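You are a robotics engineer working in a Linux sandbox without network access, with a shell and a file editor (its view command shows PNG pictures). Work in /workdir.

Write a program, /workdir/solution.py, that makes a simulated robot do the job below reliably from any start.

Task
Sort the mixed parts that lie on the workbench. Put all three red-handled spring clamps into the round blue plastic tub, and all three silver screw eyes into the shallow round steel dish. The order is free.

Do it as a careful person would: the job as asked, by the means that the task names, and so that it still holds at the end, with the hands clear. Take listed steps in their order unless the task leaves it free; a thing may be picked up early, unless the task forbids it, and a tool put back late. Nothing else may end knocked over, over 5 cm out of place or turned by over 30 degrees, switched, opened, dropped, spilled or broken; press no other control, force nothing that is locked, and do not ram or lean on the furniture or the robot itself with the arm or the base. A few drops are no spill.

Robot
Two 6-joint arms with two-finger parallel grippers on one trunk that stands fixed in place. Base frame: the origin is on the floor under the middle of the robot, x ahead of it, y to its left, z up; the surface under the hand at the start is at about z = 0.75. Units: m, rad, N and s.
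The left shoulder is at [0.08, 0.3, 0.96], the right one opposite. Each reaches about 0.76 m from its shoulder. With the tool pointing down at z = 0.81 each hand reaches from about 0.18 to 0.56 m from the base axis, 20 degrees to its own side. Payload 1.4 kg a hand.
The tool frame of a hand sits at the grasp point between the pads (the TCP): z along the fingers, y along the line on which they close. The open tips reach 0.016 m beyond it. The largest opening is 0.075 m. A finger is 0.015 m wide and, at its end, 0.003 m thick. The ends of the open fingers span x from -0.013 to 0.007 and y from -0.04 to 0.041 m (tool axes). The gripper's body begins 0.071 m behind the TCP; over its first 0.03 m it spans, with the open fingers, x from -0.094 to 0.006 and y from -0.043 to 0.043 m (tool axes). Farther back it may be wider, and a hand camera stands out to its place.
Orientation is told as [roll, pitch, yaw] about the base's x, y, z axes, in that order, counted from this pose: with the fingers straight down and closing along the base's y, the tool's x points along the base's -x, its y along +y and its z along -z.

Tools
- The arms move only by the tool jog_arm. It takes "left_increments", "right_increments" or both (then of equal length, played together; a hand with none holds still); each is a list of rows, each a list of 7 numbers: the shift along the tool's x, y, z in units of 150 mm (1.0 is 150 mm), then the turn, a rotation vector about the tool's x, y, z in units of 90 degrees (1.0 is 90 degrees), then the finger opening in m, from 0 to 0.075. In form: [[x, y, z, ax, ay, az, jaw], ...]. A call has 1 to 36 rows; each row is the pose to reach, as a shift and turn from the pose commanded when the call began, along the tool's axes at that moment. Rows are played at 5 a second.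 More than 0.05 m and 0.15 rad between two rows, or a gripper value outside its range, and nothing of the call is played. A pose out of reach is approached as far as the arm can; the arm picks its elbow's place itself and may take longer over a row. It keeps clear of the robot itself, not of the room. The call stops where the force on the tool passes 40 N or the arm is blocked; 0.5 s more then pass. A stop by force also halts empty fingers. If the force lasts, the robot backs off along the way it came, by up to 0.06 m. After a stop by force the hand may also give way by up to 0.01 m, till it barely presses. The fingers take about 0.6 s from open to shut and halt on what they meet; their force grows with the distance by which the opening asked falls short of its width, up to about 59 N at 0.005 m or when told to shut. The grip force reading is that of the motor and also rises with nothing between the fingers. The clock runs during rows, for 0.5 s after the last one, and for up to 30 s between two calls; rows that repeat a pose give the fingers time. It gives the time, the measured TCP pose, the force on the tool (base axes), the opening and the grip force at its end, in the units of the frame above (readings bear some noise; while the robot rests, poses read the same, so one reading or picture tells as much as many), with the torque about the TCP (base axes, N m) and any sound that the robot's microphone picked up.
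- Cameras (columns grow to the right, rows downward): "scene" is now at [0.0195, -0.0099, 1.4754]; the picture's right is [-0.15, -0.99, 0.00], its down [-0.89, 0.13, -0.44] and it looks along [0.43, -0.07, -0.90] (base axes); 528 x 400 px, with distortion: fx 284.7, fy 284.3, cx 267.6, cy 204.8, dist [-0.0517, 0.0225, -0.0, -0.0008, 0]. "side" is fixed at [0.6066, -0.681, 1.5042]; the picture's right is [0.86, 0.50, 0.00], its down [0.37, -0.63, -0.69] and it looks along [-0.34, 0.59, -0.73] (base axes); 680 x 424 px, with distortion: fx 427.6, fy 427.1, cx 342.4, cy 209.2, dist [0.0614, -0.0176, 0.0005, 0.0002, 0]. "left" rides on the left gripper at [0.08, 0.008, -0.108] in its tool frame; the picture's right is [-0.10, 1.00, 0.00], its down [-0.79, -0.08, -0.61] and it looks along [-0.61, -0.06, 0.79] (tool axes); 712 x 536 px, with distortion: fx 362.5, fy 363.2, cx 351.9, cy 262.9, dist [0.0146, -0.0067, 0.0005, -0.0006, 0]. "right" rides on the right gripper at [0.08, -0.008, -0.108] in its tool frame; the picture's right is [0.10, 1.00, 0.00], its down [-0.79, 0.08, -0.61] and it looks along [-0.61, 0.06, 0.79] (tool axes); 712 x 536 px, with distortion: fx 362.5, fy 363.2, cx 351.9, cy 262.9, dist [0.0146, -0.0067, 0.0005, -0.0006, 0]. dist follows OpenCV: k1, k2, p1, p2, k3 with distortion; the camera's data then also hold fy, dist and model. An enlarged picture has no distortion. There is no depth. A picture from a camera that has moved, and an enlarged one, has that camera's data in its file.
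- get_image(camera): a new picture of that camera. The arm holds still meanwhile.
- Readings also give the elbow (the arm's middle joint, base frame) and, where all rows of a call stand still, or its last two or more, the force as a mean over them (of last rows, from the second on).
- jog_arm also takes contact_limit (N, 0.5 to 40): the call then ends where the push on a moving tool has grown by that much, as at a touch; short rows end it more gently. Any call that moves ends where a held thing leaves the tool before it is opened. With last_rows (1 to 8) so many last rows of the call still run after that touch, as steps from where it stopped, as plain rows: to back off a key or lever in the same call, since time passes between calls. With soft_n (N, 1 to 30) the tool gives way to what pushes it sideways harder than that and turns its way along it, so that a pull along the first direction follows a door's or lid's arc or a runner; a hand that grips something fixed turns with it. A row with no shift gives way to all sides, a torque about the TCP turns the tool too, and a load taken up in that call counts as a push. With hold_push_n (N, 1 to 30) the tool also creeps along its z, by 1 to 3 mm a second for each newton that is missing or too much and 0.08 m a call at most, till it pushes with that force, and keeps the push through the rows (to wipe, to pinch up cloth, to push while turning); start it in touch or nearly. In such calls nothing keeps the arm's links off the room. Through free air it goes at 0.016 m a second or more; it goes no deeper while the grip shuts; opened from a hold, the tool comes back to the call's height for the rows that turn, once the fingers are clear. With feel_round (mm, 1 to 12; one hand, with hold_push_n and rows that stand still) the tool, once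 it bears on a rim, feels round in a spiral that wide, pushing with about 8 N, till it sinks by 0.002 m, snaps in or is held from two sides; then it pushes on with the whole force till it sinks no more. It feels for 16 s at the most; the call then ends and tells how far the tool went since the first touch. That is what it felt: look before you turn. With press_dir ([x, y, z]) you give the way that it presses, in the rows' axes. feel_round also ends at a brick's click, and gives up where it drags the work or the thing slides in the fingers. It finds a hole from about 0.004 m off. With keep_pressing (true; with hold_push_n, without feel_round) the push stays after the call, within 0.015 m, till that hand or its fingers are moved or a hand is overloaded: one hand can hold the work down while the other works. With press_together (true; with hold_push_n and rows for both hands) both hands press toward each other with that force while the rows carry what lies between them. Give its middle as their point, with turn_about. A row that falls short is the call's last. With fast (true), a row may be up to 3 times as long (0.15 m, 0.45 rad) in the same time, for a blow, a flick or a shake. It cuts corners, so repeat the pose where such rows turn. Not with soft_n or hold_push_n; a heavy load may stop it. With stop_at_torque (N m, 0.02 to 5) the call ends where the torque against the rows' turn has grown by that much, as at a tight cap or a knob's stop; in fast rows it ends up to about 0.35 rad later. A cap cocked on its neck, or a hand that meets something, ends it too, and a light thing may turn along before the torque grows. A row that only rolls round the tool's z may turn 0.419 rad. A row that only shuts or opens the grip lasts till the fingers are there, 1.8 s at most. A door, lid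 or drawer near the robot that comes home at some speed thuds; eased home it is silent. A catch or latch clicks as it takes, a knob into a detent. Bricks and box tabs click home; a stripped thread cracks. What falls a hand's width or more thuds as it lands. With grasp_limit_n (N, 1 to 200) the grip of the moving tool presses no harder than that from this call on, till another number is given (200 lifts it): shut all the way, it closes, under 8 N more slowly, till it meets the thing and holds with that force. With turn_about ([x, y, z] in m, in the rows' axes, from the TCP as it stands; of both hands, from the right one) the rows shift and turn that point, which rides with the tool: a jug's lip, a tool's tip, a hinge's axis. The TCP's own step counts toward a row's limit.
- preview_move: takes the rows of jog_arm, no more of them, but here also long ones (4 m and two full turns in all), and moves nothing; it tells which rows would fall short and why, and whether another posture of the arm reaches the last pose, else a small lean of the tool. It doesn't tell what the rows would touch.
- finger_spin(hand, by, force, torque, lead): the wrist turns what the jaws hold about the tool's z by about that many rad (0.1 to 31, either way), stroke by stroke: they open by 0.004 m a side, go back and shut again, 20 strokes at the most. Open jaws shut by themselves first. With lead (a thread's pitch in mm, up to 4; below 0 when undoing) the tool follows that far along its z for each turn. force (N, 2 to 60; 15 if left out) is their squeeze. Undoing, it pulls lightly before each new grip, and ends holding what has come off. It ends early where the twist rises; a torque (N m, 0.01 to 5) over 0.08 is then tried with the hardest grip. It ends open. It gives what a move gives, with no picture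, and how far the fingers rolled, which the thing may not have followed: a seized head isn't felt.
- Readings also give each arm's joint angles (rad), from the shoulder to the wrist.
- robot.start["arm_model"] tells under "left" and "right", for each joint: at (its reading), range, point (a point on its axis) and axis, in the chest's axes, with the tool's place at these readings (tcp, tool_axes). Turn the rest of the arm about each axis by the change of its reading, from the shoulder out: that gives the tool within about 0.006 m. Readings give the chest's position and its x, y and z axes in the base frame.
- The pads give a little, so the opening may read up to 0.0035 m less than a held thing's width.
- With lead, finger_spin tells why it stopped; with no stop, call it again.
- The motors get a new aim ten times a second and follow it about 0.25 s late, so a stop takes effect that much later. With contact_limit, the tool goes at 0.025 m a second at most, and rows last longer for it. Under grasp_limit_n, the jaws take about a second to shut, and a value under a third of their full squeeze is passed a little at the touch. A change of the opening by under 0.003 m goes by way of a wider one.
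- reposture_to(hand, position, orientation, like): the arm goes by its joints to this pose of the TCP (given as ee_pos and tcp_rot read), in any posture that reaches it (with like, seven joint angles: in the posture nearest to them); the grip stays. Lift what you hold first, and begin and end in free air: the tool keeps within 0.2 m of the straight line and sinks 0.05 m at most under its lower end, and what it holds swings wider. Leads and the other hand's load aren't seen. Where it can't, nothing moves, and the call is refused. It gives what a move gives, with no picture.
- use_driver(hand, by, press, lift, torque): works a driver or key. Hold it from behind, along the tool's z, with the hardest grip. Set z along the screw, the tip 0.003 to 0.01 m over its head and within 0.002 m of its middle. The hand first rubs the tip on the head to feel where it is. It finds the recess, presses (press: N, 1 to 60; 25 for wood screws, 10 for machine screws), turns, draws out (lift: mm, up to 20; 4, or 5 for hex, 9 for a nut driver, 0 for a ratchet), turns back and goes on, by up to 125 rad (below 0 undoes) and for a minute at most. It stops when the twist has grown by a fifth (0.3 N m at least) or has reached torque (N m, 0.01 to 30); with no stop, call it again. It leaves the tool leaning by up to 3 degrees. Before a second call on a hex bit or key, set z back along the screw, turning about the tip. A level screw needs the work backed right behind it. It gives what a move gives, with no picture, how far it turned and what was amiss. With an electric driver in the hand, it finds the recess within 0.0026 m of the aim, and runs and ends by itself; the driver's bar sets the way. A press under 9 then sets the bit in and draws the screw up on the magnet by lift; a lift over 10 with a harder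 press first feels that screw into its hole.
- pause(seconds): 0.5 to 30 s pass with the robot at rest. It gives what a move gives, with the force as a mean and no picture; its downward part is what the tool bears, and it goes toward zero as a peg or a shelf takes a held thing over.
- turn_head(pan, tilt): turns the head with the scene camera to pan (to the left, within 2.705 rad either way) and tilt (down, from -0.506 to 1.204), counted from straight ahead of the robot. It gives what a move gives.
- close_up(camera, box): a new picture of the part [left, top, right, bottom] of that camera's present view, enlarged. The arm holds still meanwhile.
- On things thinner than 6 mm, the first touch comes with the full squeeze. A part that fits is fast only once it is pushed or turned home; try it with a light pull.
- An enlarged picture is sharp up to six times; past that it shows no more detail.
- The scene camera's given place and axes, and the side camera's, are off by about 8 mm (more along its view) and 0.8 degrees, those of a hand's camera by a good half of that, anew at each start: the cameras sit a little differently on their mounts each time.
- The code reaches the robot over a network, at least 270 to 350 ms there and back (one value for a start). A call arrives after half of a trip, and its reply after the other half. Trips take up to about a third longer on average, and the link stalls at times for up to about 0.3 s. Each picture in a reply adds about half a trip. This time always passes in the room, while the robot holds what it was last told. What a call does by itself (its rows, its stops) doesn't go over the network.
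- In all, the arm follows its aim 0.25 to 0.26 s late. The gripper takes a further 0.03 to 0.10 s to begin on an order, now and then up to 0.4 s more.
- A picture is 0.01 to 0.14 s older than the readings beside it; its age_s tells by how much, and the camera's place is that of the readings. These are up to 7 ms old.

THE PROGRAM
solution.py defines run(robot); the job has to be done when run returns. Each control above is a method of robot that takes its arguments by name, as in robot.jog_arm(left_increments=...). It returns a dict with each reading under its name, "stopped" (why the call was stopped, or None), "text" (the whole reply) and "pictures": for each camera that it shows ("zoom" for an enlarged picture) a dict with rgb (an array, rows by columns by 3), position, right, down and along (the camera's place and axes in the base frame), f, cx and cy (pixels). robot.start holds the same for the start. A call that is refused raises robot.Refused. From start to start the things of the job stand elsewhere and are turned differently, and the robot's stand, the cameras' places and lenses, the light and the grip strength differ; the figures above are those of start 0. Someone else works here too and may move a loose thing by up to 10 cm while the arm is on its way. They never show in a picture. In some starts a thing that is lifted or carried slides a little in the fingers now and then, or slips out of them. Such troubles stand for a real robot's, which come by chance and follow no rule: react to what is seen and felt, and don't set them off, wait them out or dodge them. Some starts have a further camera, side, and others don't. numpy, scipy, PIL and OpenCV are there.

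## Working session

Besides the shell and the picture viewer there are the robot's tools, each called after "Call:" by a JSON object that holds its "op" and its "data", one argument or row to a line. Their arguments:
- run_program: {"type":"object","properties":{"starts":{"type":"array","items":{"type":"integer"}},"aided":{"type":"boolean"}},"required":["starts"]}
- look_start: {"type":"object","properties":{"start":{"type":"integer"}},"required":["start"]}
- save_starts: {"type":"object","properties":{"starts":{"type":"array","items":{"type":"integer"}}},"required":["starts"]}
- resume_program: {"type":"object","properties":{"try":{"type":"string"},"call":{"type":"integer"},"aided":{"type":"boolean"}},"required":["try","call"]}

Start 0 reads:
clock: 0.0
left_ee_pos: [0.3061, 0.3009, 1.0267]
left_tcp_rot: [0.007, -0.002, -0.005]
left_ft_force: [0.5, 0.2, -0.2]
left_torque: [-0.01, 0.0, -0.01]
left_gripper_width: 0.0752
left_gripper_force: 0.0
left_joint angles: [0.002, 0.08, 0.0, 1.555, 1.503, 1.578, -0.003]
left_elbow: [0.1013, 0.3001, 1.2214]
right_ee_pos: [0.2709, -0.1913, 1.0258]
right_tcp_rot: [0.002, 0.014, 0.002]
right_ft_force: [0.5, -0.8, -0.4]
right_torque: [0.02, 0.01, 0.04]
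right_gripper_width: 0.075
right_gripper_force: 0.0
right_joint angles: [0.4, 0.044, 0.0, 1.6, 1.51, 1.564, 0.398]
right_elbow: [0.0901, -0.2888, 1.2252]
chest position: [-0.0001, 0.0, 0.96]
chest axes: [[1.0, -0.0002, 0.0], [0.0002, 1.0, 0.0], [0.0, 0.0, 1.0]]
head pan, tilt: [-0.15, 1.121]
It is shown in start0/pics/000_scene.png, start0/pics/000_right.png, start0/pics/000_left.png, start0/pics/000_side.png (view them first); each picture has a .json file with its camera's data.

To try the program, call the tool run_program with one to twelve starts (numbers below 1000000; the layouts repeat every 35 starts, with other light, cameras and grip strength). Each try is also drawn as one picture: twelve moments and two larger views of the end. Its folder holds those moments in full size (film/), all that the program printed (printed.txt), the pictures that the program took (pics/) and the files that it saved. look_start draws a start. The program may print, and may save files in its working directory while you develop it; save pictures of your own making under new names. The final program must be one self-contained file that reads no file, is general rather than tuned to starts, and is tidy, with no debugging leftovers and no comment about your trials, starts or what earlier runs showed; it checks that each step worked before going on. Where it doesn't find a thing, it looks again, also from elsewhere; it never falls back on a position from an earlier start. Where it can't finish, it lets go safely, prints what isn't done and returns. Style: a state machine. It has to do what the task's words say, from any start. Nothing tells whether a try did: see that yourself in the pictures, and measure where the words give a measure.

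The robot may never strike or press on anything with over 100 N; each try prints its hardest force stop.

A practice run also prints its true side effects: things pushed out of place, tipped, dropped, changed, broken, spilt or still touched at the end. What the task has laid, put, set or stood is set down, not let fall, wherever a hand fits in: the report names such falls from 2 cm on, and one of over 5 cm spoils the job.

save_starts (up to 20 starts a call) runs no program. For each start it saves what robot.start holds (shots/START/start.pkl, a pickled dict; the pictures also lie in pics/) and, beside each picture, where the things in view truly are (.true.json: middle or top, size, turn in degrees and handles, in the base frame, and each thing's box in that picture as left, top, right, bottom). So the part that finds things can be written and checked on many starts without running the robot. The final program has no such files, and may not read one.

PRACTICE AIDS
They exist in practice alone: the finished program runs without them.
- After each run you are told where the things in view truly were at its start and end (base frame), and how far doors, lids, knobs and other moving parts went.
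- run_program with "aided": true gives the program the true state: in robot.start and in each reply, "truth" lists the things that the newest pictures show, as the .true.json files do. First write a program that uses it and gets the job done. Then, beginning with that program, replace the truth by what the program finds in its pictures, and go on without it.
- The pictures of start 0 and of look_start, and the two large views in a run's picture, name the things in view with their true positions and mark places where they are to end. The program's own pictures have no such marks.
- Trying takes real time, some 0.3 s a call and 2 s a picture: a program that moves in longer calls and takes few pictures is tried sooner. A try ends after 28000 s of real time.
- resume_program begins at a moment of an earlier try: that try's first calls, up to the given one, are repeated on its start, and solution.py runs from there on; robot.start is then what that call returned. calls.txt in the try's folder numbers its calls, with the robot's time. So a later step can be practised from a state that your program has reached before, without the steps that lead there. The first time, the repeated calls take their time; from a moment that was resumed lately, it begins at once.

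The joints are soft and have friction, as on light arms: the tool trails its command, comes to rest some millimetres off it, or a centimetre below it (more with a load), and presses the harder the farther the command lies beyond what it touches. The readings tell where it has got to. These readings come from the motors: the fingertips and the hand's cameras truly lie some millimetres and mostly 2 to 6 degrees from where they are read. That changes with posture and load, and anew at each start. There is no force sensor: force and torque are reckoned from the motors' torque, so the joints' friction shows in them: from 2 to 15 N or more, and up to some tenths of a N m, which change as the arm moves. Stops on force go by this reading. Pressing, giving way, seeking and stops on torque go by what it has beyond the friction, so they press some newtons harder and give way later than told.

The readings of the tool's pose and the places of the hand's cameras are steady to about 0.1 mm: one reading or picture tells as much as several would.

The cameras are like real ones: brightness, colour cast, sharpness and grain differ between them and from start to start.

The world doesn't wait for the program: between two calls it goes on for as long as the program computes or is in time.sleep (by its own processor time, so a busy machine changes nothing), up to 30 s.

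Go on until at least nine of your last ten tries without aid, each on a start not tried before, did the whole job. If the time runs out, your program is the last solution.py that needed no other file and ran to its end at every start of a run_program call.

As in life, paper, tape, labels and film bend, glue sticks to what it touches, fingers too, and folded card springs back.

```bash
cd /workdir; ls -laR . | head -50; cat start0/pics/*.json; nproc; free -g; python3 -c "import cv2, numpy, scipy, sys; print(cv2.__version__, numpy.__version__, scipy.__version__, sys.version)"; pip list 2>/dev/null
```

```text
.:
total 16
drwxr-xr-x  4 agent agent 4096 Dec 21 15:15 .
drwxr-xr-x 22 root  root  4096 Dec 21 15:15 ..
drwxr-xr-x  2 agent agent 4096 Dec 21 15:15 pics
drwxr-xr-x  3 agent agent 4096 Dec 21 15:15 start0

./pics:
total 8
drwxr-xr-x 2 agent agent 4096 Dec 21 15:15 .
drwxr-xr-x 4 agent agent 4096 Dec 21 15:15 ..

./start0:
total 12
drwxr-xr-x 3 agent agent 4096 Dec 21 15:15 .
drwxr-xr-x 4 agent agent 4096 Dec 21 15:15 ..
drwxr-xr-x 2 agent agent 4096 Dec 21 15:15 pics

./start0/pics:
total 1548
drwxr-xr-x 2 agent agent   4096 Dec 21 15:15 .
drwxr-xr-x 3 agent agent   4096 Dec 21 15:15 ..
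-rw-r--r-- 1 agent agent    277 Jan  1  1970 000_left.json
-rw-r--r-- 1 agent agent 440346 Jan  1  1970 000_left.png
-rw-r--r-- 1 agent agent    277 Jan  1  1970 000_right.json
-rw-r--r-- 1 agent agent 458486 Jan  1  1970 000_right.png
-rw-r--r-- 1 agent agent    275 Jan  1  1970 000_scene.json
-rw-r--r-- 1 agent agent 280743 Jan  1  1970 000_scene.png
-rw-r--r-- 1 agent agent    274 Jan  1  1970 000_side.json
-rw-r--r-- 1 agent agent 374319 Jan  1  1970 000_side.png
{"position": [0.2251, 0.3083, 1.1334], "right": [0.1029, 0.9947, 0.0078], "down": [0.7863, -0.0862, 0.6118], "along": [0.6092, -0.0569, -0.791], "f": 362.5, "cx": 351.9, "cy": 262.9, "fy": 363.2, "dist": [0.0146, -0.0067, 0.0005, -0.0006, 0], "model": "radial", "age_s": 0.047}{"position": [0.1936, -0.2011, 1.1345], "right": [-0.0997, 0.995, 0.0041], "down": [0.7965, 0.0773, 0.5996], "along": [0.5964, 0.0631, -0.8002], "f": 362.5, "cx": 351.9, "cy": 262.9, "fy": 363.2, "dist": [0.0146, -0.0067, 0.0005, -0.0006, 0], "model": "radial", "age_s": 0.045}{"position": [0.0195, -0.0099, 1.4754], "right": [-0.1498, -0.9887, 0.0], "down": [-0.89, 0.1348, -0.4356], "along": [0.4307, -0.0652, -0.9001], "f": 284.7, "cx": 267.6, "cy": 204.8, "fy": 284.3, "dist": [-0.0517, 0.0225, -0.0, -0.0008, 0], "model": "radial", "age_s": 0.051}{"position": [0.6066, -0.681, 1.5042], "right": [0.8646, 0.5025, 0.0], "down": [0.3654, -0.6287, -0.6865], "along": [-0.345, 0.5935, -0.7271], "f": 427.6, "cx": 342.4, "cy": 209.2, "fy": 427.1, "dist": [0.0614, -0.0176, 0.0005, 0.0002, 0], "model": "radial", "age_s": 0.076}2
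               total        used        free      shared  buff/cache   available
Mem:               3           0           3           0           0           3
Swap:              0           0           0
4.12.0 2.3.5 1.16.1 3.13.15 (main, Aug  5 2026, 12:25:43) [GCC 15.3.0]
```

View /workdir/start0/pics/000_scene.png

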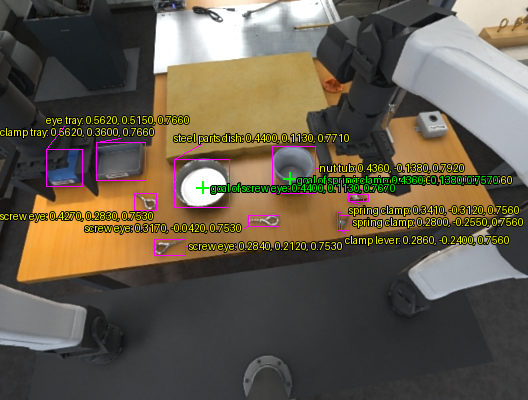

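View /workdir/start0/pics/000_right.png

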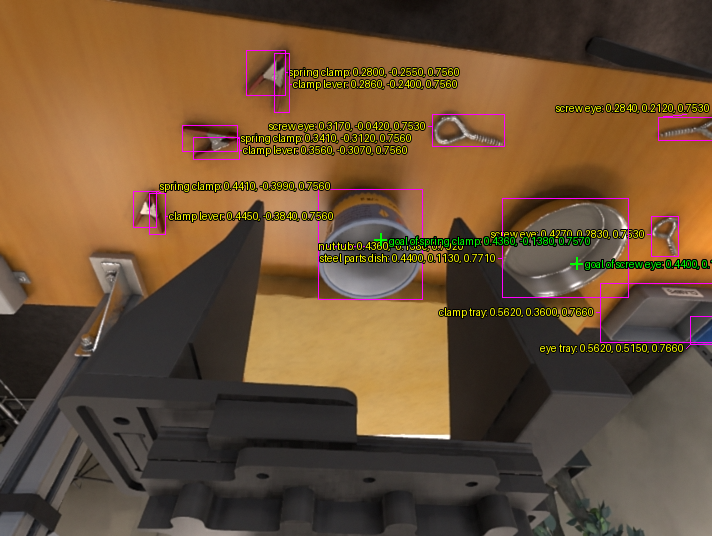

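View /workdir/start0/pics/000_left.png

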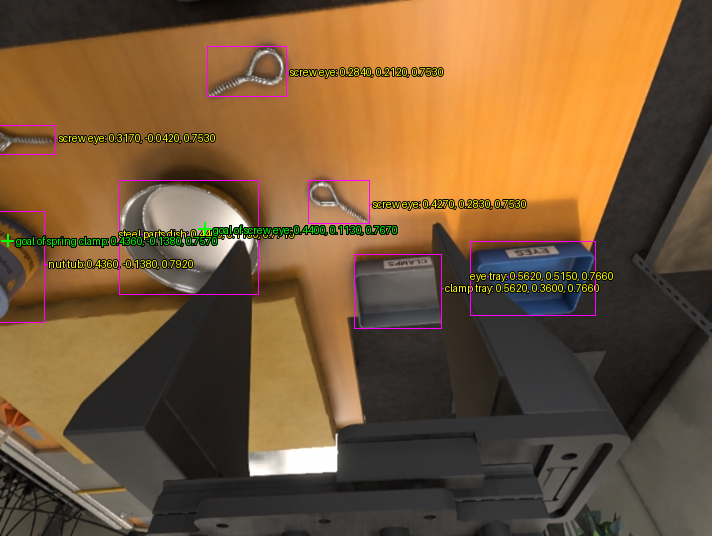

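View /workdir/start0/pics/000_side.png

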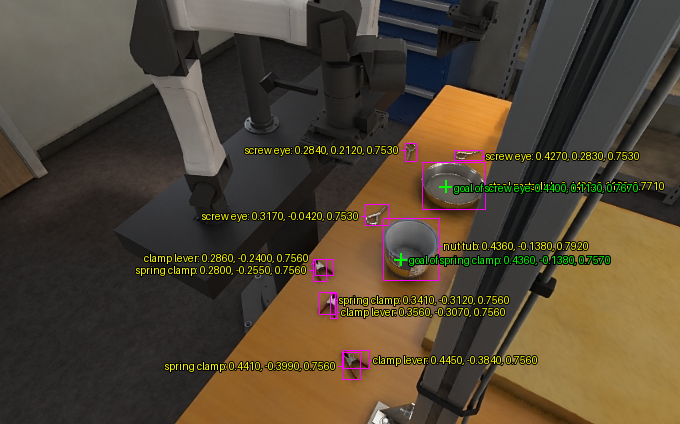

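Call:
{"op": "save_starts", "data": {
  "starts": [0,1,2,3,4,5,6,7,8,9,10,11,12,13,14,15,16,17,18,19]
}}

```text
shots/0: start.pkl, pics/000_scene.true.json, pics/000_right.true.json, pics/000_left.true.json, pics/000_side.true.json
shots/1: start.pkl, pics/000_scene.true.json, pics/000_right.true.json, pics/000_left.true.json, pics/000_side.true.json
shots/2: start.pkl, pics/000_scene.true.json, pics/000_right.true.json, pics/000_left.true.json, pics/000_side.true.json
shots/3: start.pkl, pics/000_scene.true.json, pics/000_right.true.json, pics/000_left.true.json, pics/000_side.true.json
shots/4: start.pkl, pics/000_scene.true.json, pics/000_right.true.json, pics/000_left.true.json, pics/000_side.true.json
shots/5: start.pkl, pics/000_scene.true.json, pics/000_right.true.json, pics/000_left.true.json, pics/000_side.true.json
shots/6: start.pkl, pics/000_scene.true.json, pics/000_right.true.json, pics/000_left.true.json, pics/000_side.true.json
shots/7: start.pkl, pics/000_scene.true.json, pics/000_right.true.json, pics/000_left.true.json, pics/000_side.true.json
shots/8: start.pkl, pics/000_scene.true.json, pics/000_right.true.json, pics/000_left.true.json, pics/000_side.true.json
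shots/9: start.pkl, pics/000_scene.true.json, pics/000_right.true.json, pics/000_left.true.json, pics/000_side.true.json
shots/10: start.pkl, pics/000_scene.true.json, pics/000_right.true.json, pics/000_left.true.json, pics/000_side.true.json
shots/11: start.pkl, pics/000_scene.true.json, pics/000_right.true.json, pics/000_left.true.json, pics/000_side.true.json
shots/12: start.pkl, pics/000_scene.true.json, pics/000_right.true.json, pics/000_left.true.json, pics/000_side.true.json
shots/13: start.pkl, pics/000_scene.true.json, pics/000_right.true.json, pics/000_left.true.json, pics/000_side.true.json
shots/14: start.pkl, pics/000_scene.true.json, pics/000_right.true.json, pics/000_left.true.json, pics/000_side.true.json
shots/15: start.pkl, pics/000_scene.true.json, pics/000_right.true.json, pics/000_left.true.json, pics/000_side.true.json
shots/16: start.pkl, pics/000_scene.true.json, pics/000_right.true.json, pics/000_left.true.json, pics/000_side.true.json
shots/17: start.pkl, pics/000_scene.true.json, pics/000_right.true.json, pics/000_left.true.json, pics/000_side.true.json
shots/18: start.pkl, pics/000_scene.true.json, pics/000_right.true.json, pics/000_left.true.json, pics/000_side.true.json
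shots/19: start.pkl, pics/000_scene.true.json, pics/000_right.true.json, pics/000_left.true.json, pics/000_side.true.json
```

```bash
cd /workdir; ls -la shots/0 shots/0/pics; cat shots/0/pics/000_scene.true.json; echo; python3 -c "
import pickle
d=pickle.load(open('shots/0/start.pkl','rb'))
for k,v in d.items():
    if k=='pictures':
        for c,p in v.items(): print(c,{a:(b if a!='rgb' else b.shape) for a,b in p.items()})
    else: print(k, repr(v))
"
```

```text
shots/0:
total 3720
drwxr-xr-x  3 agent agent    4096 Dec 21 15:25 .
drwxr-xr-x 22 agent agent    4096 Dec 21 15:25 ..
drwxr-xr-x  2 agent agent    4096 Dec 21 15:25 pics
-rw-r--r--  1 agent agent 3793900 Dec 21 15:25 start.pkl

shots/0/pics:
total 1560
drwxr-xr-x 2 agent agent   4096 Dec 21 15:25 .
drwxr-xr-x 3 agent agent   4096 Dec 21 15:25 ..
-rw-r--r-- 1 agent agent    277 Jan  1  1970 000_left.json
-rw-r--r-- 1 agent agent 448538 Jan  1  1970 000_left.png
-rw-r--r-- 1 agent agent   2279 Jan  1  1970 000_left.true.json
-rw-r--r-- 1 agent agent    277 Jan  1  1970 000_right.json
-rw-r--r-- 1 agent agent 454938 Jan  1  1970 000_right.png
-rw-r--r-- 1 agent agent   2454 Jan  1  1970 000_right.true.json
-rw-r--r-- 1 agent agent    275 Jan  1  1970 000_scene.json
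-rw-r--r-- 1 agent agent 272857 Jan  1  1970 000_scene.png
-rw-r--r-- 1 agent agent   2396 Jan  1  1970 000_scene.true.json
-rw-r--r-- 1 agent agent    274 Jan  1  1970 000_side.json
-rw-r--r-- 1 agent agent 371664 Jan  1  1970 000_side.png
-rw-r--r-- 1 agent agent   2399 Jan  1  1970 000_side.true.json
{"time_s": 0.0, "things": [{"name": "spring clamp", "centre": [0.28, -0.255, 0.756], "size": [0.051, 0.017, 0.012], "yaw": 153.0, "tilt": 0, "foot_top_z": [0.75, 0.762], "box": [339, 215, 349, 230]}, {"name": "nut tub", "centre": [0.436, -0.138, 0.792], "size": [0.113, 0.113, 0.085], "yaw": -163.0, "tilt": 0, "foot_top_z": [0.75, 0.835], "box": [272, 146, 315, 193]}, {"name": "spring clamp", "centre": [0.441, -0.399, 0.756], "size": [0.051, 0.017, 0.012], "yaw": 165.0, "tilt": 0, "foot_top_z": [0.75, 0.762]}, {"name": "spring clamp", "centre": [0.341, -0.312, 0.756], "size": [0.051, 0.017, 0.012], "yaw": 102.0, "tilt": 0, "foot_top_z": [0.75, 0.762], "box": [349, 194, 368, 201]}, {"name": "screw eye", "centre": [0.427, 0.283, 0.753], "size": [0.085, 0.036, 0.009], "yaw": 48.0, "tilt": 0, "foot_top_z": [0.749, 0.758], "box": [134, 193, 156, 210]}, {"name": "steel parts dish", "centre": [0.44, 0.113, 0.771], "size": [0.15, 0.146, 0.042], "yaw": -71.0, "tilt": 0, "foot_top_z": [0.75, 0.792], "box": [174, 159, 229, 207]}, {"name": "screw eye", "centre": [0.317, -0.042, 0.753], "size": [0.085, 0.036, 0.009], "yaw": 82.0, "tilt": 0, "foot_top_z": [0.749, 0.758], "box": [248, 215, 279, 226]}, {"name": "screw eye", "centre": [0.284, 0.212, 0.753], "size": [0.085, 0.036, 0.009], "yaw": -74.0, "tilt": 0, "foot_top_z": [0.749, 0.758], "box": [154, 239, 185, 255]}, {"name": "clamp lever", "centre": [0.286, -0.24, 0.756], "handles": [[0.307, -0.242, 0.756]], "moves": "turns", "axis":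 [0.0, 0.0, -1.0], "pivot": [0.28, -0.246, 0.756], "now": -0.0, "shut_open": [0.0, 27.0], "box": [337, 212, 341, 230]}, {"name": "clamp lever", "centre": [0.356, -0.307, 0.756], "handles": [[0.368, -0.324, 0.756]], "moves": "turns", "axis": [0.0, 0.0, -1.0], "pivot": [0.348, -0.306, 0.756], "now": -0.0, "shut_open": [0.0, 27.0], "box": [348, 189, 363, 201]}, {"name": "clamp tray", "centre": [0.562, 0.36, 0.766], "size": [0.14, 0.1, 0.032], "yaw": -90.0, "tilt": 0, "foot_top_z": [0.75, 0.782], "box": [96, 142, 145, 180]}, {"name": "clamp lever", "centre": [0.445, -0.384, 0.756], "handles": [[0.465, -0.381, 0.756]], "moves": "turns", "axis": [0.0, 0.0, -1.0], "pivot": [0.44, -0.39, 0.756], "now": -0.0, "shut_open": [0.0, 27.0]}, {"name": "eye tray", "centre": [0.562, 0.515, 0.766], "size": [0.14, 0.1, 0.032], "yaw": -90.0, "tilt": 0, "foot_top_z": [0.75, 0.782], "box": [46, 149, 82, 186]}]}
stopped None
text 'clock: 0.0\nleft_ee_pos: [0.3061, 0.3009, 1.0267]\nleft_tcp_rot: [0.007, -0.002, -0.005]\nleft_ft_force: [0.5, 0.2, -0.2]\nleft_torque: [-0.01, 0.0, -0.01]\nleft_gripper_width: 0.0752\nleft_gripper_force: 0.0\nleft_joint angles: [0.002, 0.08, 0.0, 1.555, 1.503, 1.578, -0.003]\nleft_elbow: [0.1013, 0.3001, 1.2214]\nright_ee_pos: [0.2709, -0.1913, 1.0258]\nright_tcp_rot: [0.002, 0.014, 0.002]\nright_ft_force: [0.5, -0.8, -0.4]\nright_torque: [0.02, 0.01, 0.04]\nright_gripper_width: 0.075\nright_gripper_force: 0.0\nright_joint angles: [0.4, 0.044, 0.0, 1.6, 1.51, 1.564, 0.398]\nright_elbow: [0.0901, -0.2888, 1.2252]\nchest position: [-0.0001, 0.0, 0.96]\nchest axes: [[1.0, -0.0002, 0.0], [0.0002, 1.0, 0.0], [0.0, 0.0, 1.0]]\nhead pan, tilt: [-0.15, 1.121]'
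clock 0.0
left_ee_pos [0.3061, 0.3009, 1.0267]
left_tcp_rot [0.007, -0.002, -0.005]
left_ft_force [0.5, 0.2, -0.2]
left_torque [-0.01, 0.0, -0.01]
left_gripper_width 0.0752
left_gripper_force 0.0
left_joint angles [0.002, 0.08, 0.0, 1.555, 1.503, 1.578, -0.003]
left_elbow [0.1013, 0.3001, 1.2214]
right_ee_pos [0.2709, -0.1913, 1.0258]
right_tcp_rot [0.002, 0.014, 0.002]
right_ft_force [0.5, -0.8, -0.4]
right_torque [0.02, 0.01, 0.04]
right_gripper_width 0.075
right_gripper_force 0.0
right_joint angles [0.4, 0.044, 0.0, 1.6, 1.51, 1.564, 0.398]
right_elbow [0.0901, -0.2888, 1.2252]
chest position [-0.0001, 0.0, 0.96]
chest axes [[1.0, -0.0002, 0.0], [0.0002, 1.0, 0.0], [0.0, 0.0, 1.0]]
head pan, tilt [-0.15, 1.121]
scene {'position': array([ 0.0195, -0.0099,  1.4754]), 'right': array([-0.1498, -0.9887,  0.    ]), 'down': array([-0.89  ,  0.1348, -0.4356]), 'along': array([ 0.4307, -0.0652, -0.9001]), 'f': 284.7, 'cx': 267.6, 'cy': 204.8, 'fy': 284.3, 'dist': array([-0.0517,  0.0225, -0.    , -0.0008,  0.    ]), 'model': 'radial', 'age_s': 0.051, 'rgb': (400, 528, 3)}
right {'position': array([ 0.1936, -0.2011,  1.1345]), 'right': array([-0.0997,  0.995 ,  0.0041]), 'down': array([0.7965, 0.0773, 0.5996]), 'along': array([ 0.5964,  0.0631, -0.8002]), 'f': 362.5, 'cx': 351.9, 'cy': 262.9, 'fy': 363.2, 'dist': array([ 0.0146, -0.0067,  0.0005, -0.0006,  0.    ]), 'model': 'radial', 'age_s': 0.045, 'rgb': (536, 712, 3)}
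left {'position': array([0.2251, 0.3083, 1.1334]), 'right': array([0.1029, 0.9947, 0.0078]), 'down': array([ 0.7863, -0.0862,  0.6118]), 'along': array([ 0.6092, -0.0569, -0.791 ]), 'f': 362.5, 'cx': 351.9, 'cy': 262.9, 'fy': 363.2, 'dist': array([ 0.0146, -0.0067,  0.0005, -0.0006,  0.    ]), 'model': 'radial', 'age_s': 0.047, 'rgb': (536, 712, 3)}
side {'position': array([ 0.6066, -0.681 ,  1.5042]), 'right': array([0.8646, 0.5025, 0.    ]), 'down': array([ 0.3654, -0.6287, -0.6865]), 'along': array([-0.345 ,  0.5935, -0.7271]), 'f': 427.6, 'cx': 342.4, 'cy': 209.2, 'fy': 427.1, 'dist': array([ 0.0614, -0.0176,  0.0005,  0.0002,  0.    ]), 'model': 'radial', 'age_s': 0.076, 'rgb': (424, 680, 3)}
arm_model {'left': {'at': [0.00157, 0.08029, 0.0, 1.55596, 1.50325, 1.57743, -0.00384], 'range': [[-2.58309, 3.01942], [-1.53589, 2.05949], [0.0, 0.0], [0.03491, 3.05433], [-1.53589, 1.53589], [0.03491, 3.10669], [-2.05949, 2.05949]], 'point': [[0.06, 0.3, -0.0409], [0.08, 0.2999, 0.0], [0.08, 0.2999, 0.0], [0.1012, 0.2999, 0.2631], [0.3496, 0.2995, 0.307], [0.3892, 0.2995, 0.2331], [0.3498, 0.2998, 0.1977]], 'axis': [[0.0, 0.0, -1.0], [0.0016, 1.0, 0.0], [0.0, 0.0, 0.0], [0.0016, 1.0, 0.0], [0.0016, 1.0, 0.0], [1.0, -0.0016, 0.0021], [-0.0021, -0.0067, 1.0]], 'slides': [False, False, False, False, False, False, False], 'tcp': [0.3061, 0.3009, 0.0666], 'tool_axes': [[-1.0, 0.0054, -0.0021], [0.0053, 1.0, 0.0067], [0.0021, 0.0067, -1.0]]}, 'right': {'at': [0.39951, 0.04346, 0.0, 1.60117, 1.50988, 1.56399, 0.39741], 'range': [[-2.58309, 3.01942], [-1.53589, 2.05949], [0.0, 0.0], [0.03491, 3.05433], [-1.53589, 1.53589], [0.03491, 3.10669], [-2.05949, 2.05949]], 'point': [[0.06, -0.3, -0.0409], [0.0784, -0.2922, 0.0], [0.0784, -0.2922, 0.0], [0.089, -0.2877, 0.2638], [0.3181, -0.191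, 0.3055], [0.3537, -0.176, 0.231], [0.3168, -0.1913, 0.1962]], 'axis': [[0.0, 0.0, 1.0], [-0.389, 0.9213, 0.0], [0.0, 0.0, 0.0], [-0.389, 0.9213, 0.0], [-0.389, 0.9213, 0.0], [-0.9212, -0.3889, 0.0128], [-0.0145, 0.0013, -0.9999]], 'slides': [False, False, False, False, False, False, False], 'tcp': [0.2709, -0.1913, 0.0659], 'tool_axes': [[-0.9999, -0.0021, 0.0145], [-0.0021, 1.0, 0.0013], [-0.0145, 0.0013, -0.9999]]}}
```

```bash
cd /workdir; mkdir -p dev; cat > dev/mont.py <<'E'
import cv2, numpy as np, sys
def mont(ims, cols, w=None):
    if w: ims=[cv2.resize(i,(w,int(i.shape[0]*w/i.shape[1])),interpolation=cv2.INTER_AREA if i.shape[1]>w else cv2.INTER_CUBIC) for i in ims]
    H=max(i.shape[0] for i in ims); W=max(i.shape[1] for i in ims)
    rows=(len(ims)+cols-1)//cols
    o=np.zeros((rows*H,cols*W,3),np.uint8)
    for k,i in enumerate(ims):
        if i.ndim==2: i=cv2.cvtColor(i,cv2.COLOR_GRAY2BGR)
        o[(k//cols)*H:(k//cols)*H+i.shape[0],(k%cols)*W:(k%cols)*W+i.shape[1]]=i
    return o
if __name__=='__main__':
    out=sys.argv[1]; cols=int(sys.argv[2]); w=int(sys.argv[3])
    ims=[]
    for f in sys.argv[4:]:
        i=cv2.imread(f)
        if w: i=cv2.resize(i,(w,int(i.shape[0]*w/i.shape[1])),interpolation=cv2.INTER_AREA if i.shape[1]>w else cv2.INTER_CUBIC)
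        cv2.putText(i,f[-34:],(4,14),0,0.45,(0,255,255),1)
        ims.append(i)
    cv2.imwrite(out,mont(ims,cols))
E
python3 dev/mont.py dev/m1.png 3 0 $(for i in 0 1 2 3 4 5 6 7 8; do echo shots/$i/pics/000_scene.png; done)
python3 dev/mont.py dev/m2.png 3 0 $(for i in 9 10 11 12 13 14 15 16 17 18 19; do echo shots/$i/pics/000_scene.png; done)
python3 - <<'E'
import json,glob,pickle
for s in range(20):
    d=pickle.load(open(f'shots/{s}/start.pkl','rb'))
    T={}
    for f in glob.glob(f'shots/{s}/pics/*.true.json'):
        for t in json.load(open(f))['things']:
            T[(t['name'],tuple(t['centre']))]=t
    print('---',s,list(d['pictures']),d['left_ee_pos'],d['right_ee_pos'],d['head pan, tilt'],d['chest position'])
    for k in sorted(T):
        t=T[k]
        if t['name']!='clamp lever': print('  ',t['name'],t['centre'],t.get('size'),t.get('yaw'),t.get('tilt'),t.get('foot_top_z'))
E
```

```text
--- 0 ['scene', 'right', 'left', 'side'] [0.3061, 0.3009, 1.0267] [0.2709, -0.1913, 1.0258] [-0.15, 1.121] [-0.0001, 0.0, 0.96]
   clamp tray [0.562, 0.36, 0.766] [0.14, 0.1, 0.032] -90.0 0 [0.75, 0.782]
   eye tray [0.562, 0.515, 0.766] [0.14, 0.1, 0.032] -90.0 0 [0.75, 0.782]
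   nut tub [0.436, -0.138, 0.792] [0.113, 0.113, 0.085] -163.0 0 [0.75, 0.835]
   screw eye [0.284, 0.212, 0.753] [0.085, 0.036, 0.009] -74.0 0 [0.749, 0.758]
   screw eye [0.317, -0.042, 0.753] [0.085, 0.036, 0.009] 82.0 0 [0.749, 0.758]
   screw eye [0.427, 0.283, 0.753] [0.085, 0.036, 0.009] 48.0 0 [0.749, 0.758]
   spring clamp [0.28, -0.255, 0.756] [0.051, 0.017, 0.012] 153.0 0 [0.75, 0.762]
   spring clamp [0.341, -0.312, 0.756] [0.051, 0.017, 0.012] 102.0 0 [0.75, 0.762]
   spring clamp [0.441, -0.399, 0.756] [0.051, 0.017, 0.012] 165.0 0 [0.75, 0.762]
   steel parts dish [0.44, 0.113, 0.771] [0.15, 0.146, 0.042] -71.0 0 [0.75, 0.792]
--- 1 ['scene', 'right', 'left', 'side'] [0.2545, 0.101, 1.0264] [0.2482, -0.4758, 1.0238] [0.042, 0.956] [0.0, -0.0001, 0.96]
   nut tub [0.559, -0.155, 0.792] [0.113, 0.113, 0.085] -107.0 0 [0.75, 0.835]
   screw eye [0.379, 0.026, 0.753] [0.085, 0.036, 0.009] 9.0 0 [0.749, 0.758]
   screw eye [0.465, 0.304, 0.753] [0.085, 0.036, 0.009] -85.0 0 [0.749, 0.758]
   screw eye [0.553, 0.225, 0.753] [0.085, 0.036, 0.009] 7.0 0 [0.749, 0.758]
   spring clamp [0.466, -0.099, 0.756] [0.051, 0.017, 0.012] 94.0 0 [0.75, 0.762]
   spring clamp [0.514, -0.312, 0.756] [0.051, 0.017, 0.012] 153.0 0 [0.75, 0.762]
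   spring clamp [0.571, -0.396, 0.756] [0.051, 0.017, 0.012] 51.0 0 [0.75, 0.762]
   steel parts dish [0.543, 0.086, 0.771] [0.15, 0.146, 0.042] -10.0 0 [0.75, 0.792]
--- 2 ['scene', 'right', 'left', 'side'] [0.2597, 0.081, 1.0271] [0.2805, -0.1782, 1.026] [0.04, 1.056] [-0.0001, 0.0001, 0.96]
   nut tub [0.557, -0.179, 0.792] [0.113, 0.113, 0.085] 163.0 0 [0.75, 0.835]
   screw eye [0.364, -0.038, 0.753] [0.085, 0.036, 0.009] 76.0 0 [0.749, 0.758]
   screw eye [0.431, 0.325, 0.753] [0.085, 0.036, 0.009] 167.0 0 [0.749, 0.758]
   screw eye [0.498, 0.2, 0.753] [0.085, 0.036, 0.009] -39.0 0 [0.749, 0.758]
   spring clamp [0.379, -0.198, 0.756] [0.051, 0.017, 0.012] 87.0 0 [0.75, 0.762]
   spring clamp [0.427, -0.182, 0.756] [0.051, 0.017, 0.012] 106.0 0 [0.75, 0.762]
   spring clamp [0.551, -0.434, 0.756] [0.051, 0.017, 0.012] -14.0 0 [0.75, 0.762]
   steel parts dish [0.532, 0.006, 0.771] [0.15, 0.146, 0.042] 87.0 0 [0.75, 0.792]
--- 3 ['scene', 'right', 'left', 'side'] [0.3057, 0.2999, 1.0259] [0.2781, -0.1836, 1.0261] [-0.358, 1.009] [-0.0, -0.0, 0.96]
   clamp tray [0.562, 0.36, 0.766] [0.14, 0.1, 0.032] -90.0 0 [0.75, 0.782]
   eye tray [0.562, 0.515, 0.766] [0.14, 0.1, 0.032] -90.0 0 [0.75, 0.782]
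   nut tub [0.465, -0.148, 0.792] [0.113, 0.113, 0.085] 10.0 0 [0.75, 0.835]
   screw eye [0.282, -0.06, 0.753] [0.085, 0.036, 0.009] 13.0 0 [0.749, 0.758]
   screw eye [0.299, 0.068, 0.753] [0.085, 0.036, 0.009] 81.0 0 [0.749, 0.758]
   screw eye [0.406, 0.167, 0.753] [0.085, 0.036, 0.009] -115.0 0 [0.749, 0.758]
   spring clamp [0.295, -0.204, 0.756] [0.051, 0.017, 0.012] -137.0 0 [0.75, 0.762]
   spring clamp [0.393, -0.263, 0.756] [0.051, 0.017, 0.012] 41.0 0 [0.75, 0.762]
   spring clamp [0.402, -0.396, 0.756] [0.051, 0.017, 0.012] -90.0 0 [0.75, 0.762]
   steel parts dish [0.442, 0.008, 0.771] [0.15, 0.146, 0.042] 90.0 0 [0.75, 0.792]
--- 4 ['scene', 'right', 'left', 'side'] [0.3067, 0.3022, 1.0253] [0.2847, -0.1757, 1.0263] [0.119, 1.072] [-0.0001, -0.0002, 0.96]
   clamp tray [0.612, 0.36, 0.766] [0.14, 0.1, 0.032] -90.0 0 [0.75, 0.782]
   nut tub [0.511, -0.168, 0.792] [0.113, 0.113, 0.085] 17.0 0 [0.75, 0.835]
   screw eye [0.31, 0.232, 0.753] [0.085, 0.036, 0.009] -79.0 0 [0.749, 0.758]
   screw eye [0.395, 0.151, 0.753] [0.085, 0.036, 0.009] -25.0 0 [0.749, 0.758]
   screw eye [0.533, 0.228, 0.753] [0.085, 0.036, 0.009] 126.0 0 [0.749, 0.758]
   spring clamp [0.338, -0.243, 0.756] [0.051, 0.017, 0.012] -115.0 0 [0.75, 0.762]
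   spring clamp [0.408, -0.351, 0.756] [0.051, 0.017, 0.012] 45.0 0 [0.75, 0.762]
   spring clamp [0.49, -0.358, 0.756] [0.051, 0.017, 0.012] -11.0 0 [0.75, 0.762]
   steel parts dish [0.467, 0.008, 0.771] [0.15, 0.146, 0.042] 175.0 0 [0.75, 0.792]
--- 5 ['scene', 'right', 'left', 'side'] [0.3082, 0.3003, 1.0258] [0.2885, -0.2682, 1.0261] [0.08, 0.956] [-0.0001, -0.0003, 0.96]
   clamp tray [0.562, 0.31, 0.766] [0.14, 0.1, 0.032] -90.0 0 [0.75, 0.782]
   eye tray [0.562, 0.465, 0.766] [0.14, 0.1, 0.032] -90.0 0 [0.75, 0.782]
   nut tub [0.418, -0.241, 0.792] [0.113, 0.113, 0.085] -11.0 0 [0.75, 0.835]
   screw eye [0.29, -0.095, 0.753] [0.085, 0.036, 0.009] 18.0 0 [0.749, 0.758]
   screw eye [0.334, 0.279, 0.753] [0.085, 0.036, 0.009] 23.0 0 [0.749, 0.758]
   screw eye [0.449, 0.141, 0.753] [0.085, 0.036, 0.009] 118.0 0 [0.749, 0.758]
   spring clamp [0.314, -0.294, 0.756] [0.051, 0.017, 0.012] 137.0 0 [0.75, 0.762]
   spring clamp [0.376, -0.383, 0.756] [0.051, 0.017, 0.012] -161.0 0 [0.75, 0.762]
   spring clamp [0.451, -0.467, 0.756] [0.051, 0.017, 0.012] -66.0 0 [0.75, 0.762]
   steel parts dish [0.445, -0.002, 0.771] [0.15, 0.146, 0.042] -4.0 0 [0.75, 0.792]
--- 6 ['scene', 'right', 'left', 'side'] [0.3062, 0.2999, 1.0263] [0.3167, -0.2374, 1.0263] [-0.161, 1.201] [0.0, 0.0001, 0.9601]
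   clamp tray [0.612, 0.31, 0.766] [0.14, 0.1, 0.032] -90.0 0 [0.75, 0.782]
   eye tray [0.612, 0.465, 0.766] [0.14, 0.1, 0.032] -90.0 0 [0.75, 0.782]
   nut tub [0.385, -0.185, 0.792] [0.113, 0.113, 0.085] 155.0 0 [0.75, 0.835]
   screw eye [0.33, 0.025, 0.753] [0.085, 0.036, 0.009] -104.0 0 [0.749, 0.758]
   screw eye [0.439, 0.297, 0.753] [0.085, 0.036, 0.009] -12.0 0 [0.749, 0.758]
   screw eye [0.49, 0.177, 0.753] [0.085, 0.036, 0.009] -122.0 0 [0.749, 0.758]
   spring clamp [0.329, -0.343, 0.756] [0.051, 0.017, 0.012] 85.0 0 [0.75, 0.762]
   spring clamp [0.402, -0.34, 0.756] [0.051, 0.017, 0.012] -92.0 0 [0.75, 0.762]
   spring clamp [0.543, -0.453, 0.756] [0.051, 0.017, 0.012] 136.0 0 [0.75, 0.762]
   steel parts dish [0.497, 0.031, 0.771] [0.15, 0.146, 0.042] -85.0 0 [0.75, 0.792]
--- 7 ['scene', 'right', 'left', 'side'] [0.3067, 0.3005, 1.0294] [0.3005, -0.1525, 1.0296] [-0.049, 1.087] [-0.0, -0.0, 0.96]
   clamp tray [0.562, 0.36, 0.766] [0.14, 0.1, 0.032] -90.0 0 [0.75, 0.782]
   eye tray [0.562, 0.515, 0.766] [0.14, 0.1, 0.032] -90.0 0 [0.75, 0.782]
   nut tub [0.416, -0.122, 0.792] [0.113, 0.113, 0.085] 110.0 0 [0.75, 0.835]
   screw eye [0.268, -0.011, 0.753] [0.085, 0.036, 0.009] 94.0 0 [0.749, 0.758]
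   screw eye [0.284, 0.195, 0.753] [0.085, 0.036, 0.009] -145.0 0 [0.749, 0.758]
   screw eye [0.321, 0.327, 0.753] [0.085, 0.036, 0.009] -76.0 0 [0.749, 0.758]
   spring clamp [0.295, -0.164, 0.756] [0.051, 0.017, 0.012] -88.0 0 [0.75, 0.762]
   spring clamp [0.422, -0.271, 0.756] [0.051, 0.017, 0.012] -10.0 0 [0.75, 0.762]
   spring clamp [0.442, -0.341, 0.756] [0.051, 0.017, 0.012] 132.0 0 [0.75, 0.762]
   steel parts dish [0.43, 0.05, 0.771] [0.15, 0.146, 0.042] -90.0 0 [0.75, 0.792]
--- 8 ['scene', 'right', 'left', 'side'] [0.2638, 0.0747, 1.0264] [0.2876, -0.1679, 1.0262] [0.068, 1.054] [0.0, -0.0, 0.96]
   nut tub [0.485, -0.115, 0.792] [0.113, 0.113, 0.085] -56.0 0 [0.75, 0.835]
   screw eye [0.318, -0.034, 0.753] [0.085, 0.036, 0.009] -54.0 0 [0.749, 0.758]
   screw eye [0.39, 0.302, 0.753] [0.085, 0.036, 0.009] 60.0 0 [0.749, 0.758]
   screw eye [0.394, 0.202, 0.753] [0.085, 0.036, 0.009] -19.0 0 [0.749, 0.758]
   spring clamp [0.344, -0.126, 0.756] [0.051, 0.017, 0.012] 25.0 0 [0.75, 0.762]
   spring clamp [0.411, -0.397, 0.756] [0.051, 0.017, 0.012] 0.0 0 [0.75, 0.762]
   spring clamp [0.446, -0.313, 0.756] [0.051, 0.017, 0.012] -27.0 0 [0.75, 0.762]
   steel parts dish [0.453, 0.077, 0.771] [0.15, 0.146, 0.042] -84.0 0 [0.75, 0.792]
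--- 9 ['scene', 'right', 'left', 'side'] [0.3059, 0.2984, 1.0244] [0.2825, -0.1749, 1.0255] [0.068, 1.094] [-0.0001, -0.0001, 0.96]
   clamp tray [0.562, 0.36, 0.766] [0.14, 0.1, 0.032] -90.0 0 [0.75, 0.782]
   eye tray [0.562, 0.515, 0.766] [0.14, 0.1, 0.032] -90.0 0 [0.75, 0.782]
   nut tub [0.426, -0.138, 0.792] [0.113, 0.113, 0.085] -178.0 0 [0.75, 0.835]
   screw eye [0.296, 0.011, 0.753] [0.085, 0.036, 0.009] -108.0 0 [0.749, 0.758]
   screw eye [0.297, 0.194, 0.753] [0.085, 0.036, 0.009] -180.0 0 [0.749, 0.758]
   screw eye [0.391, 0.332, 0.753] [0.085, 0.036, 0.009] -175.0 0 [0.749, 0.758]
   spring clamp [0.297, -0.134, 0.756] [0.051, 0.017, 0.012] 124.0 0 [0.75, 0.762]
   spring clamp [0.349, -0.367, 0.756] [0.051, 0.017, 0.012] -155.0 0 [0.75, 0.762]
   spring clamp [0.461, -0.37, 0.756] [0.051, 0.017, 0.012] 172.0 0 [0.75, 0.762]
   steel parts dish [0.431, 0.071, 0.771] [0.15, 0.146, 0.042] -85.0 0 [0.75, 0.792]
--- 10 ['scene', 'right', 'left', 'side'] [0.2982, 0.1521, 1.0265] [0.2568, -0.0952, 1.0262] [0.229, 1.007] [0.0001, -0.0, 0.9601]
   nut tub [0.487, -0.067, 0.792] [0.113, 0.113, 0.085] -38.0 0 [0.75, 0.835]
   screw eye [0.405, 0.202, 0.753] [0.085, 0.036, 0.009] -81.0 0 [0.749, 0.758]
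   screw eye [0.421, 0.324, 0.753] [0.085, 0.036, 0.009] 144.0 0 [0.749, 0.758]
   screw eye [0.492, 0.222, 0.753] [0.085, 0.036, 0.009] -155.0 0 [0.749, 0.758]
   spring clamp [0.365, -0.229, 0.756] [0.051, 0.017, 0.012] -32.0 0 [0.75, 0.762]
   spring clamp [0.464, -0.202, 0.756] [0.051, 0.017, 0.012] -174.0 0 [0.75, 0.762]
   spring clamp [0.574, -0.216, 0.756] [0.051, 0.017, 0.012] -162.0 0 [0.75, 0.762]
   steel parts dish [0.53, 0.1, 0.771] [0.15, 0.146, 0.042] -90.0 0 [0.75, 0.792]
--- 11 ['scene', 'right', 'left', 'side'] [0.3059, 0.3007, 1.0292] [0.2969, -0.1583, 1.0293] [-0.075, 1.187] [0.0003, 0.0, 0.96]
   clamp tray [0.562, 0.36, 0.766] [0.14, 0.1, 0.032] -90.0 0 [0.75, 0.782]
   eye tray [0.562, 0.515, 0.766] [0.14, 0.1, 0.032] -90.0 0 [0.75, 0.782]
   nut tub [0.418, -0.144, 0.792] [0.113, 0.113, 0.085] 88.0 0 [0.75, 0.835]
   screw eye [0.285, 0.052, 0.753] [0.085, 0.036, 0.009] 160.0 0 [0.749, 0.758]
   screw eye [0.387, 0.337, 0.753] [0.085, 0.036, 0.009] -70.0 0 [0.749, 0.758]
   screw eye [0.398, 0.183, 0.753] [0.085, 0.036, 0.009] 154.0 0 [0.749, 0.758]
   spring clamp [0.275, -0.111, 0.756] [0.051, 0.017, 0.012] 133.0 0 [0.75, 0.762]
   spring clamp [0.296, -0.333, 0.756] [0.051, 0.017, 0.012] -110.0 0 [0.75, 0.762]
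   spring clamp [0.441, -0.362, 0.756] [0.051, 0.017, 0.012] -48.0 0 [0.75, 0.762]
   steel parts dish [0.437, 0.039, 0.771] [0.15, 0.146, 0.042] -171.0 0 [0.75, 0.792]
--- 12 ['scene', 'right', 'left', 'side'] [0.3055, 0.2975, 1.0251] [0.2751, -0.1882, 1.0263] [-0.161, 0.93] [0.0001, -0.0, 0.96]
   clamp tray [0.612, 0.31, 0.766] [0.14, 0.1, 0.032] -90.0 0 [0.75, 0.782]
   eye tray [0.612, 0.465, 0.766] [0.14, 0.1, 0.032] -90.0 0 [0.75, 0.782]
   nut tub [0.501, -0.27, 0.792] [0.113, 0.113, 0.085] -118.0 0 [0.75, 0.835]
   screw eye [0.338, 0.125, 0.753] [0.085, 0.036, 0.009] 92.0 0 [0.749, 0.758]
   screw eye [0.362, 0.254, 0.753] [0.085, 0.036, 0.009] 103.0 0 [0.749, 0.758]
   screw eye [0.426, 0.148, 0.753] [0.085, 0.036, 0.009] 27.0 0 [0.749, 0.758]
   spring clamp [0.327, -0.161, 0.756] [0.051, 0.017, 0.012] -143.0 0 [0.75, 0.762]
   spring clamp [0.432, -0.428, 0.756] [0.051, 0.017, 0.012] 102.0 0 [0.75, 0.762]
   spring clamp [0.543, -0.422, 0.756] [0.051, 0.017, 0.012] 127.0 0 [0.75, 0.762]
   steel parts dish [0.494, 0.0, 0.771] [0.15, 0.146, 0.042] 172.0 0 [0.75, 0.792]
--- 13 ['scene', 'right', 'left', 'side'] [0.3056, 0.3002, 1.0264] [0.2907, -0.1651, 1.0261] [-0.243, 1.051] [-0.0001, -0.0001, 0.9598]
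   clamp tray [0.612, 0.36, 0.766] [0.14, 0.1, 0.032] -90.0 0 [0.75, 0.782]
   nut tub [0.476, -0.143, 0.792] [0.113, 0.113, 0.085] 179.0 0 [0.75, 0.835]
   screw eye [0.338, -0.048, 0.753] [0.085, 0.036, 0.009] -13.0 0 [0.749, 0.758]
   screw eye [0.345, 0.192, 0.753] [0.085, 0.036, 0.009] -13.0 0 [0.749, 0.758]
   screw eye [0.455, 0.189, 0.753] [0.085, 0.036, 0.009] 32.0 0 [0.749, 0.758]
   spring clamp [0.351, -0.251, 0.756] [0.051, 0.017, 0.012] 162.0 0 [0.75, 0.762]
   spring clamp [0.432, -0.239, 0.756] [0.051, 0.017, 0.012] -29.0 0 [0.75, 0.762]
   spring clamp [0.532, -0.354, 0.756] [0.051, 0.017, 0.012] -10.0 0 [0.75, 0.762]
   steel parts dish [0.493, 0.007, 0.771] [0.15, 0.146, 0.042] -91.0 0 [0.75, 0.792]
--- 14 ['scene', 'right', 'left', 'side'] [0.2924, 0.1581, 1.0265] [0.2562, -0.0963, 1.0265] [-0.187, 0.977] [0.0002, 0.0001, 0.9599]
   nut tub [0.448, -0.148, 0.792] [0.113, 0.113, 0.085] 98.0 0 [0.75, 0.835]
   screw eye [0.278, 0.018, 0.753] [0.085, 0.036, 0.009] -174.0 0 [0.749, 0.758]
   screw eye [0.347, 0.243, 0.753] [0.085, 0.036, 0.009] 148.0 0 [0.749, 0.758]
   screw eye [0.405, 0.325, 0.753] [0.085, 0.036, 0.009] 163.0 0 [0.749, 0.758]
   spring clamp [0.395, -0.306, 0.756] [0.051, 0.017, 0.012] -66.0 0 [0.75, 0.762]
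   spring clamp [0.42, -0.007, 0.756] [0.051, 0.017, 0.012] -157.0 0 [0.75, 0.762]
   spring clamp [0.441, -0.242, 0.756] [0.051, 0.017, 0.012] 20.0 0 [0.75, 0.762]
   steel parts dish [0.43, 0.1, 0.771] [0.15, 0.146, 0.042] -90.0 0 [0.75, 0.792]
--- 15 ['scene', 'right', 'left', 'side'] [0.3058, 0.3021, 1.0265] [0.295, -0.1528, 1.0265] [-0.052, 1.016] [-0.0, -0.0, 0.9602]
   clamp tray [0.612, 0.36, 0.766] [0.14, 0.1, 0.032] -90.0 0 [0.75, 0.782]
   nut tub [0.512, -0.144, 0.792] [0.113, 0.113, 0.085] 81.0 0 [0.75, 0.835]
   screw eye [0.318, -0.009, 0.753] [0.085, 0.036, 0.009] -91.0 0 [0.749, 0.758]
   screw eye [0.374, 0.165, 0.753] [0.085, 0.036, 0.009] 65.0 0 [0.749, 0.758]
   screw eye [0.433, 0.314, 0.753] [0.085, 0.036, 0.009] -74.0 0 [0.749, 0.758]
   spring clamp [0.382, -0.099, 0.756] [0.051, 0.017, 0.012] 50.0 0 [0.75, 0.762]
   spring clamp [0.386, -0.191, 0.756] [0.051, 0.017, 0.012] -107.0 0 [0.75, 0.762]
   spring clamp [0.436, -0.391, 0.756] [0.051, 0.017, 0.012] -109.0 0 [0.75, 0.762]
   steel parts dish [0.456, 0.026, 0.771] [0.15, 0.146, 0.042] 177.0 0 [0.75, 0.792]
--- 16 ['scene', 'right', 'left', 'side'] [0.3061, 0.3023, 1.0255] [0.276, -0.1865, 1.0262] [-0.222, 1.201] [-0.0001, 0.0001, 0.96]
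   clamp tray [0.562, 0.31, 0.766] [0.14, 0.1, 0.032] -90.0 0 [0.75, 0.782]
   eye tray [0.562, 0.465, 0.766] [0.14, 0.1, 0.032] -90.0 0 [0.75, 0.782]
   nut tub [0.463, -0.222, 0.792] [0.113, 0.113, 0.085] -173.0 0 [0.75, 0.835]
   screw eye [0.278, 0.037, 0.753] [0.085, 0.036, 0.009] -73.0 0 [0.749, 0.758]
   screw eye [0.282, 0.179, 0.753] [0.085, 0.036, 0.009] 81.0 0 [0.749, 0.758]
   screw eye [0.463, 0.139, 0.753] [0.085, 0.036, 0.009] -36.0 0 [0.749, 0.758]
   spring clamp [0.268, -0.175, 0.756] [0.051, 0.017, 0.012] 105.0 0 [0.75, 0.762]
   spring clamp [0.306, -0.384, 0.756] [0.051, 0.017, 0.012] -65.0 0 [0.75, 0.762]
   spring clamp [0.334, -0.303, 0.756] [0.051, 0.017, 0.012] -179.0 0 [0.75, 0.762]
   steel parts dish [0.434, -0.022, 0.771] [0.15, 0.146, 0.042] 12.0 0 [0.75, 0.792]
--- 17 ['scene', 'right', 'left', 'side'] [0.2548, 0.1013, 1.0262] [0.2988, -0.1561, 1.0295] [-0.045, 1.157] [0.0, 0.0001, 0.9601]
   nut tub [0.373, -0.11, 0.792] [0.113, 0.113, 0.085] 6.0 0 [0.75, 0.835]
   screw eye [0.274, 0.038, 0.753] [0.085, 0.036, 0.009] -65.0 0 [0.749, 0.758]
   screw eye [0.343, 0.28, 0.753] [0.085, 0.036, 0.009] -154.0 0 [0.749, 0.758]
   screw eye [0.351, 0.198, 0.753] [0.085, 0.036, 0.009] 176.0 0 [0.749, 0.758]
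   spring clamp [0.321, -0.223, 0.756] [0.051, 0.017, 0.012] -172.0 0 [0.75, 0.762]
   spring clamp [0.394, -0.262, 0.756] [0.051, 0.017, 0.012] -79.0 0 [0.75, 0.762]
   spring clamp [0.49, -0.353, 0.756] [0.051, 0.017, 0.012] 24.0 0 [0.75, 0.762]
   steel parts dish [0.43, 0.05, 0.771] [0.15, 0.146, 0.042] -90.0 0 [0.75, 0.792]
--- 18 ['scene', 'right', 'left', 'side'] [0.2476, 0.1108, 1.0266] [0.2492, -0.1101, 1.0256] [0.108, 1.065] [-0.0, -0.0, 0.9599]
   nut tub [0.502, -0.123, 0.792] [0.113, 0.113, 0.085] -115.0 0 [0.75, 0.835]
   screw eye [0.334, 0.068, 0.753] [0.085, 0.036, 0.009] 174.0 0 [0.749, 0.758]
   screw eye [0.386, 0.263, 0.753] [0.085, 0.036, 0.009] 35.0 0 [0.749, 0.758]
   screw eye [0.52, 0.265, 0.753] [0.085, 0.036, 0.009] 113.0 0 [0.749, 0.758]
   spring clamp [0.317, -0.136, 0.756] [0.051, 0.017, 0.012] 163.0 0 [0.75, 0.762]
   spring clamp [0.393, -0.24, 0.756] [0.051, 0.017, 0.012] -115.0 0 [0.75, 0.762]
   spring clamp [0.505, -0.303, 0.756] [0.051, 0.017, 0.012] 11.0 0 [0.75, 0.762]
   steel parts dish [0.466, 0.054, 0.771] [0.15, 0.146, 0.042] 90.0 0 [0.75, 0.792]
--- 19 ['scene', 'right', 'left', 'side'] [0.256, 0.097, 1.0263] [0.2836, -0.1734, 1.0257] [-0.246, 0.977] [0.0001, 0.0, 0.9602]
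   nut tub [0.524, -0.142, 0.792] [0.113, 0.113, 0.085] 123.0 0 [0.75, 0.835]
   screw eye [0.402, 0.17, 0.753] [0.085, 0.036, 0.009] -159.0 0 [0.749, 0.758]
   screw eye [0.403, 0.025, 0.753] [0.085, 0.036, 0.009] 133.0 0 [0.749, 0.758]
   screw eye [0.517, 0.2, 0.753] [0.085, 0.036, 0.009] 12.0 0 [0.749, 0.758]
   spring clamp [0.401, -0.246, 0.756] [0.051, 0.017, 0.012] 109.0 0 [0.75, 0.762]
   spring clamp [0.402, -0.063, 0.756] [0.051, 0.017, 0.012] 25.0 0 [0.75, 0.762]
   spring clamp [0.474, -0.426, 0.756] [0.051, 0.017, 0.012] 81.0 0 [0.75, 0.762]
   steel parts dish [0.53, 0.05, 0.771] [0.15, 0.146, 0.042] -90.0 0 [0.75, 0.792]
```

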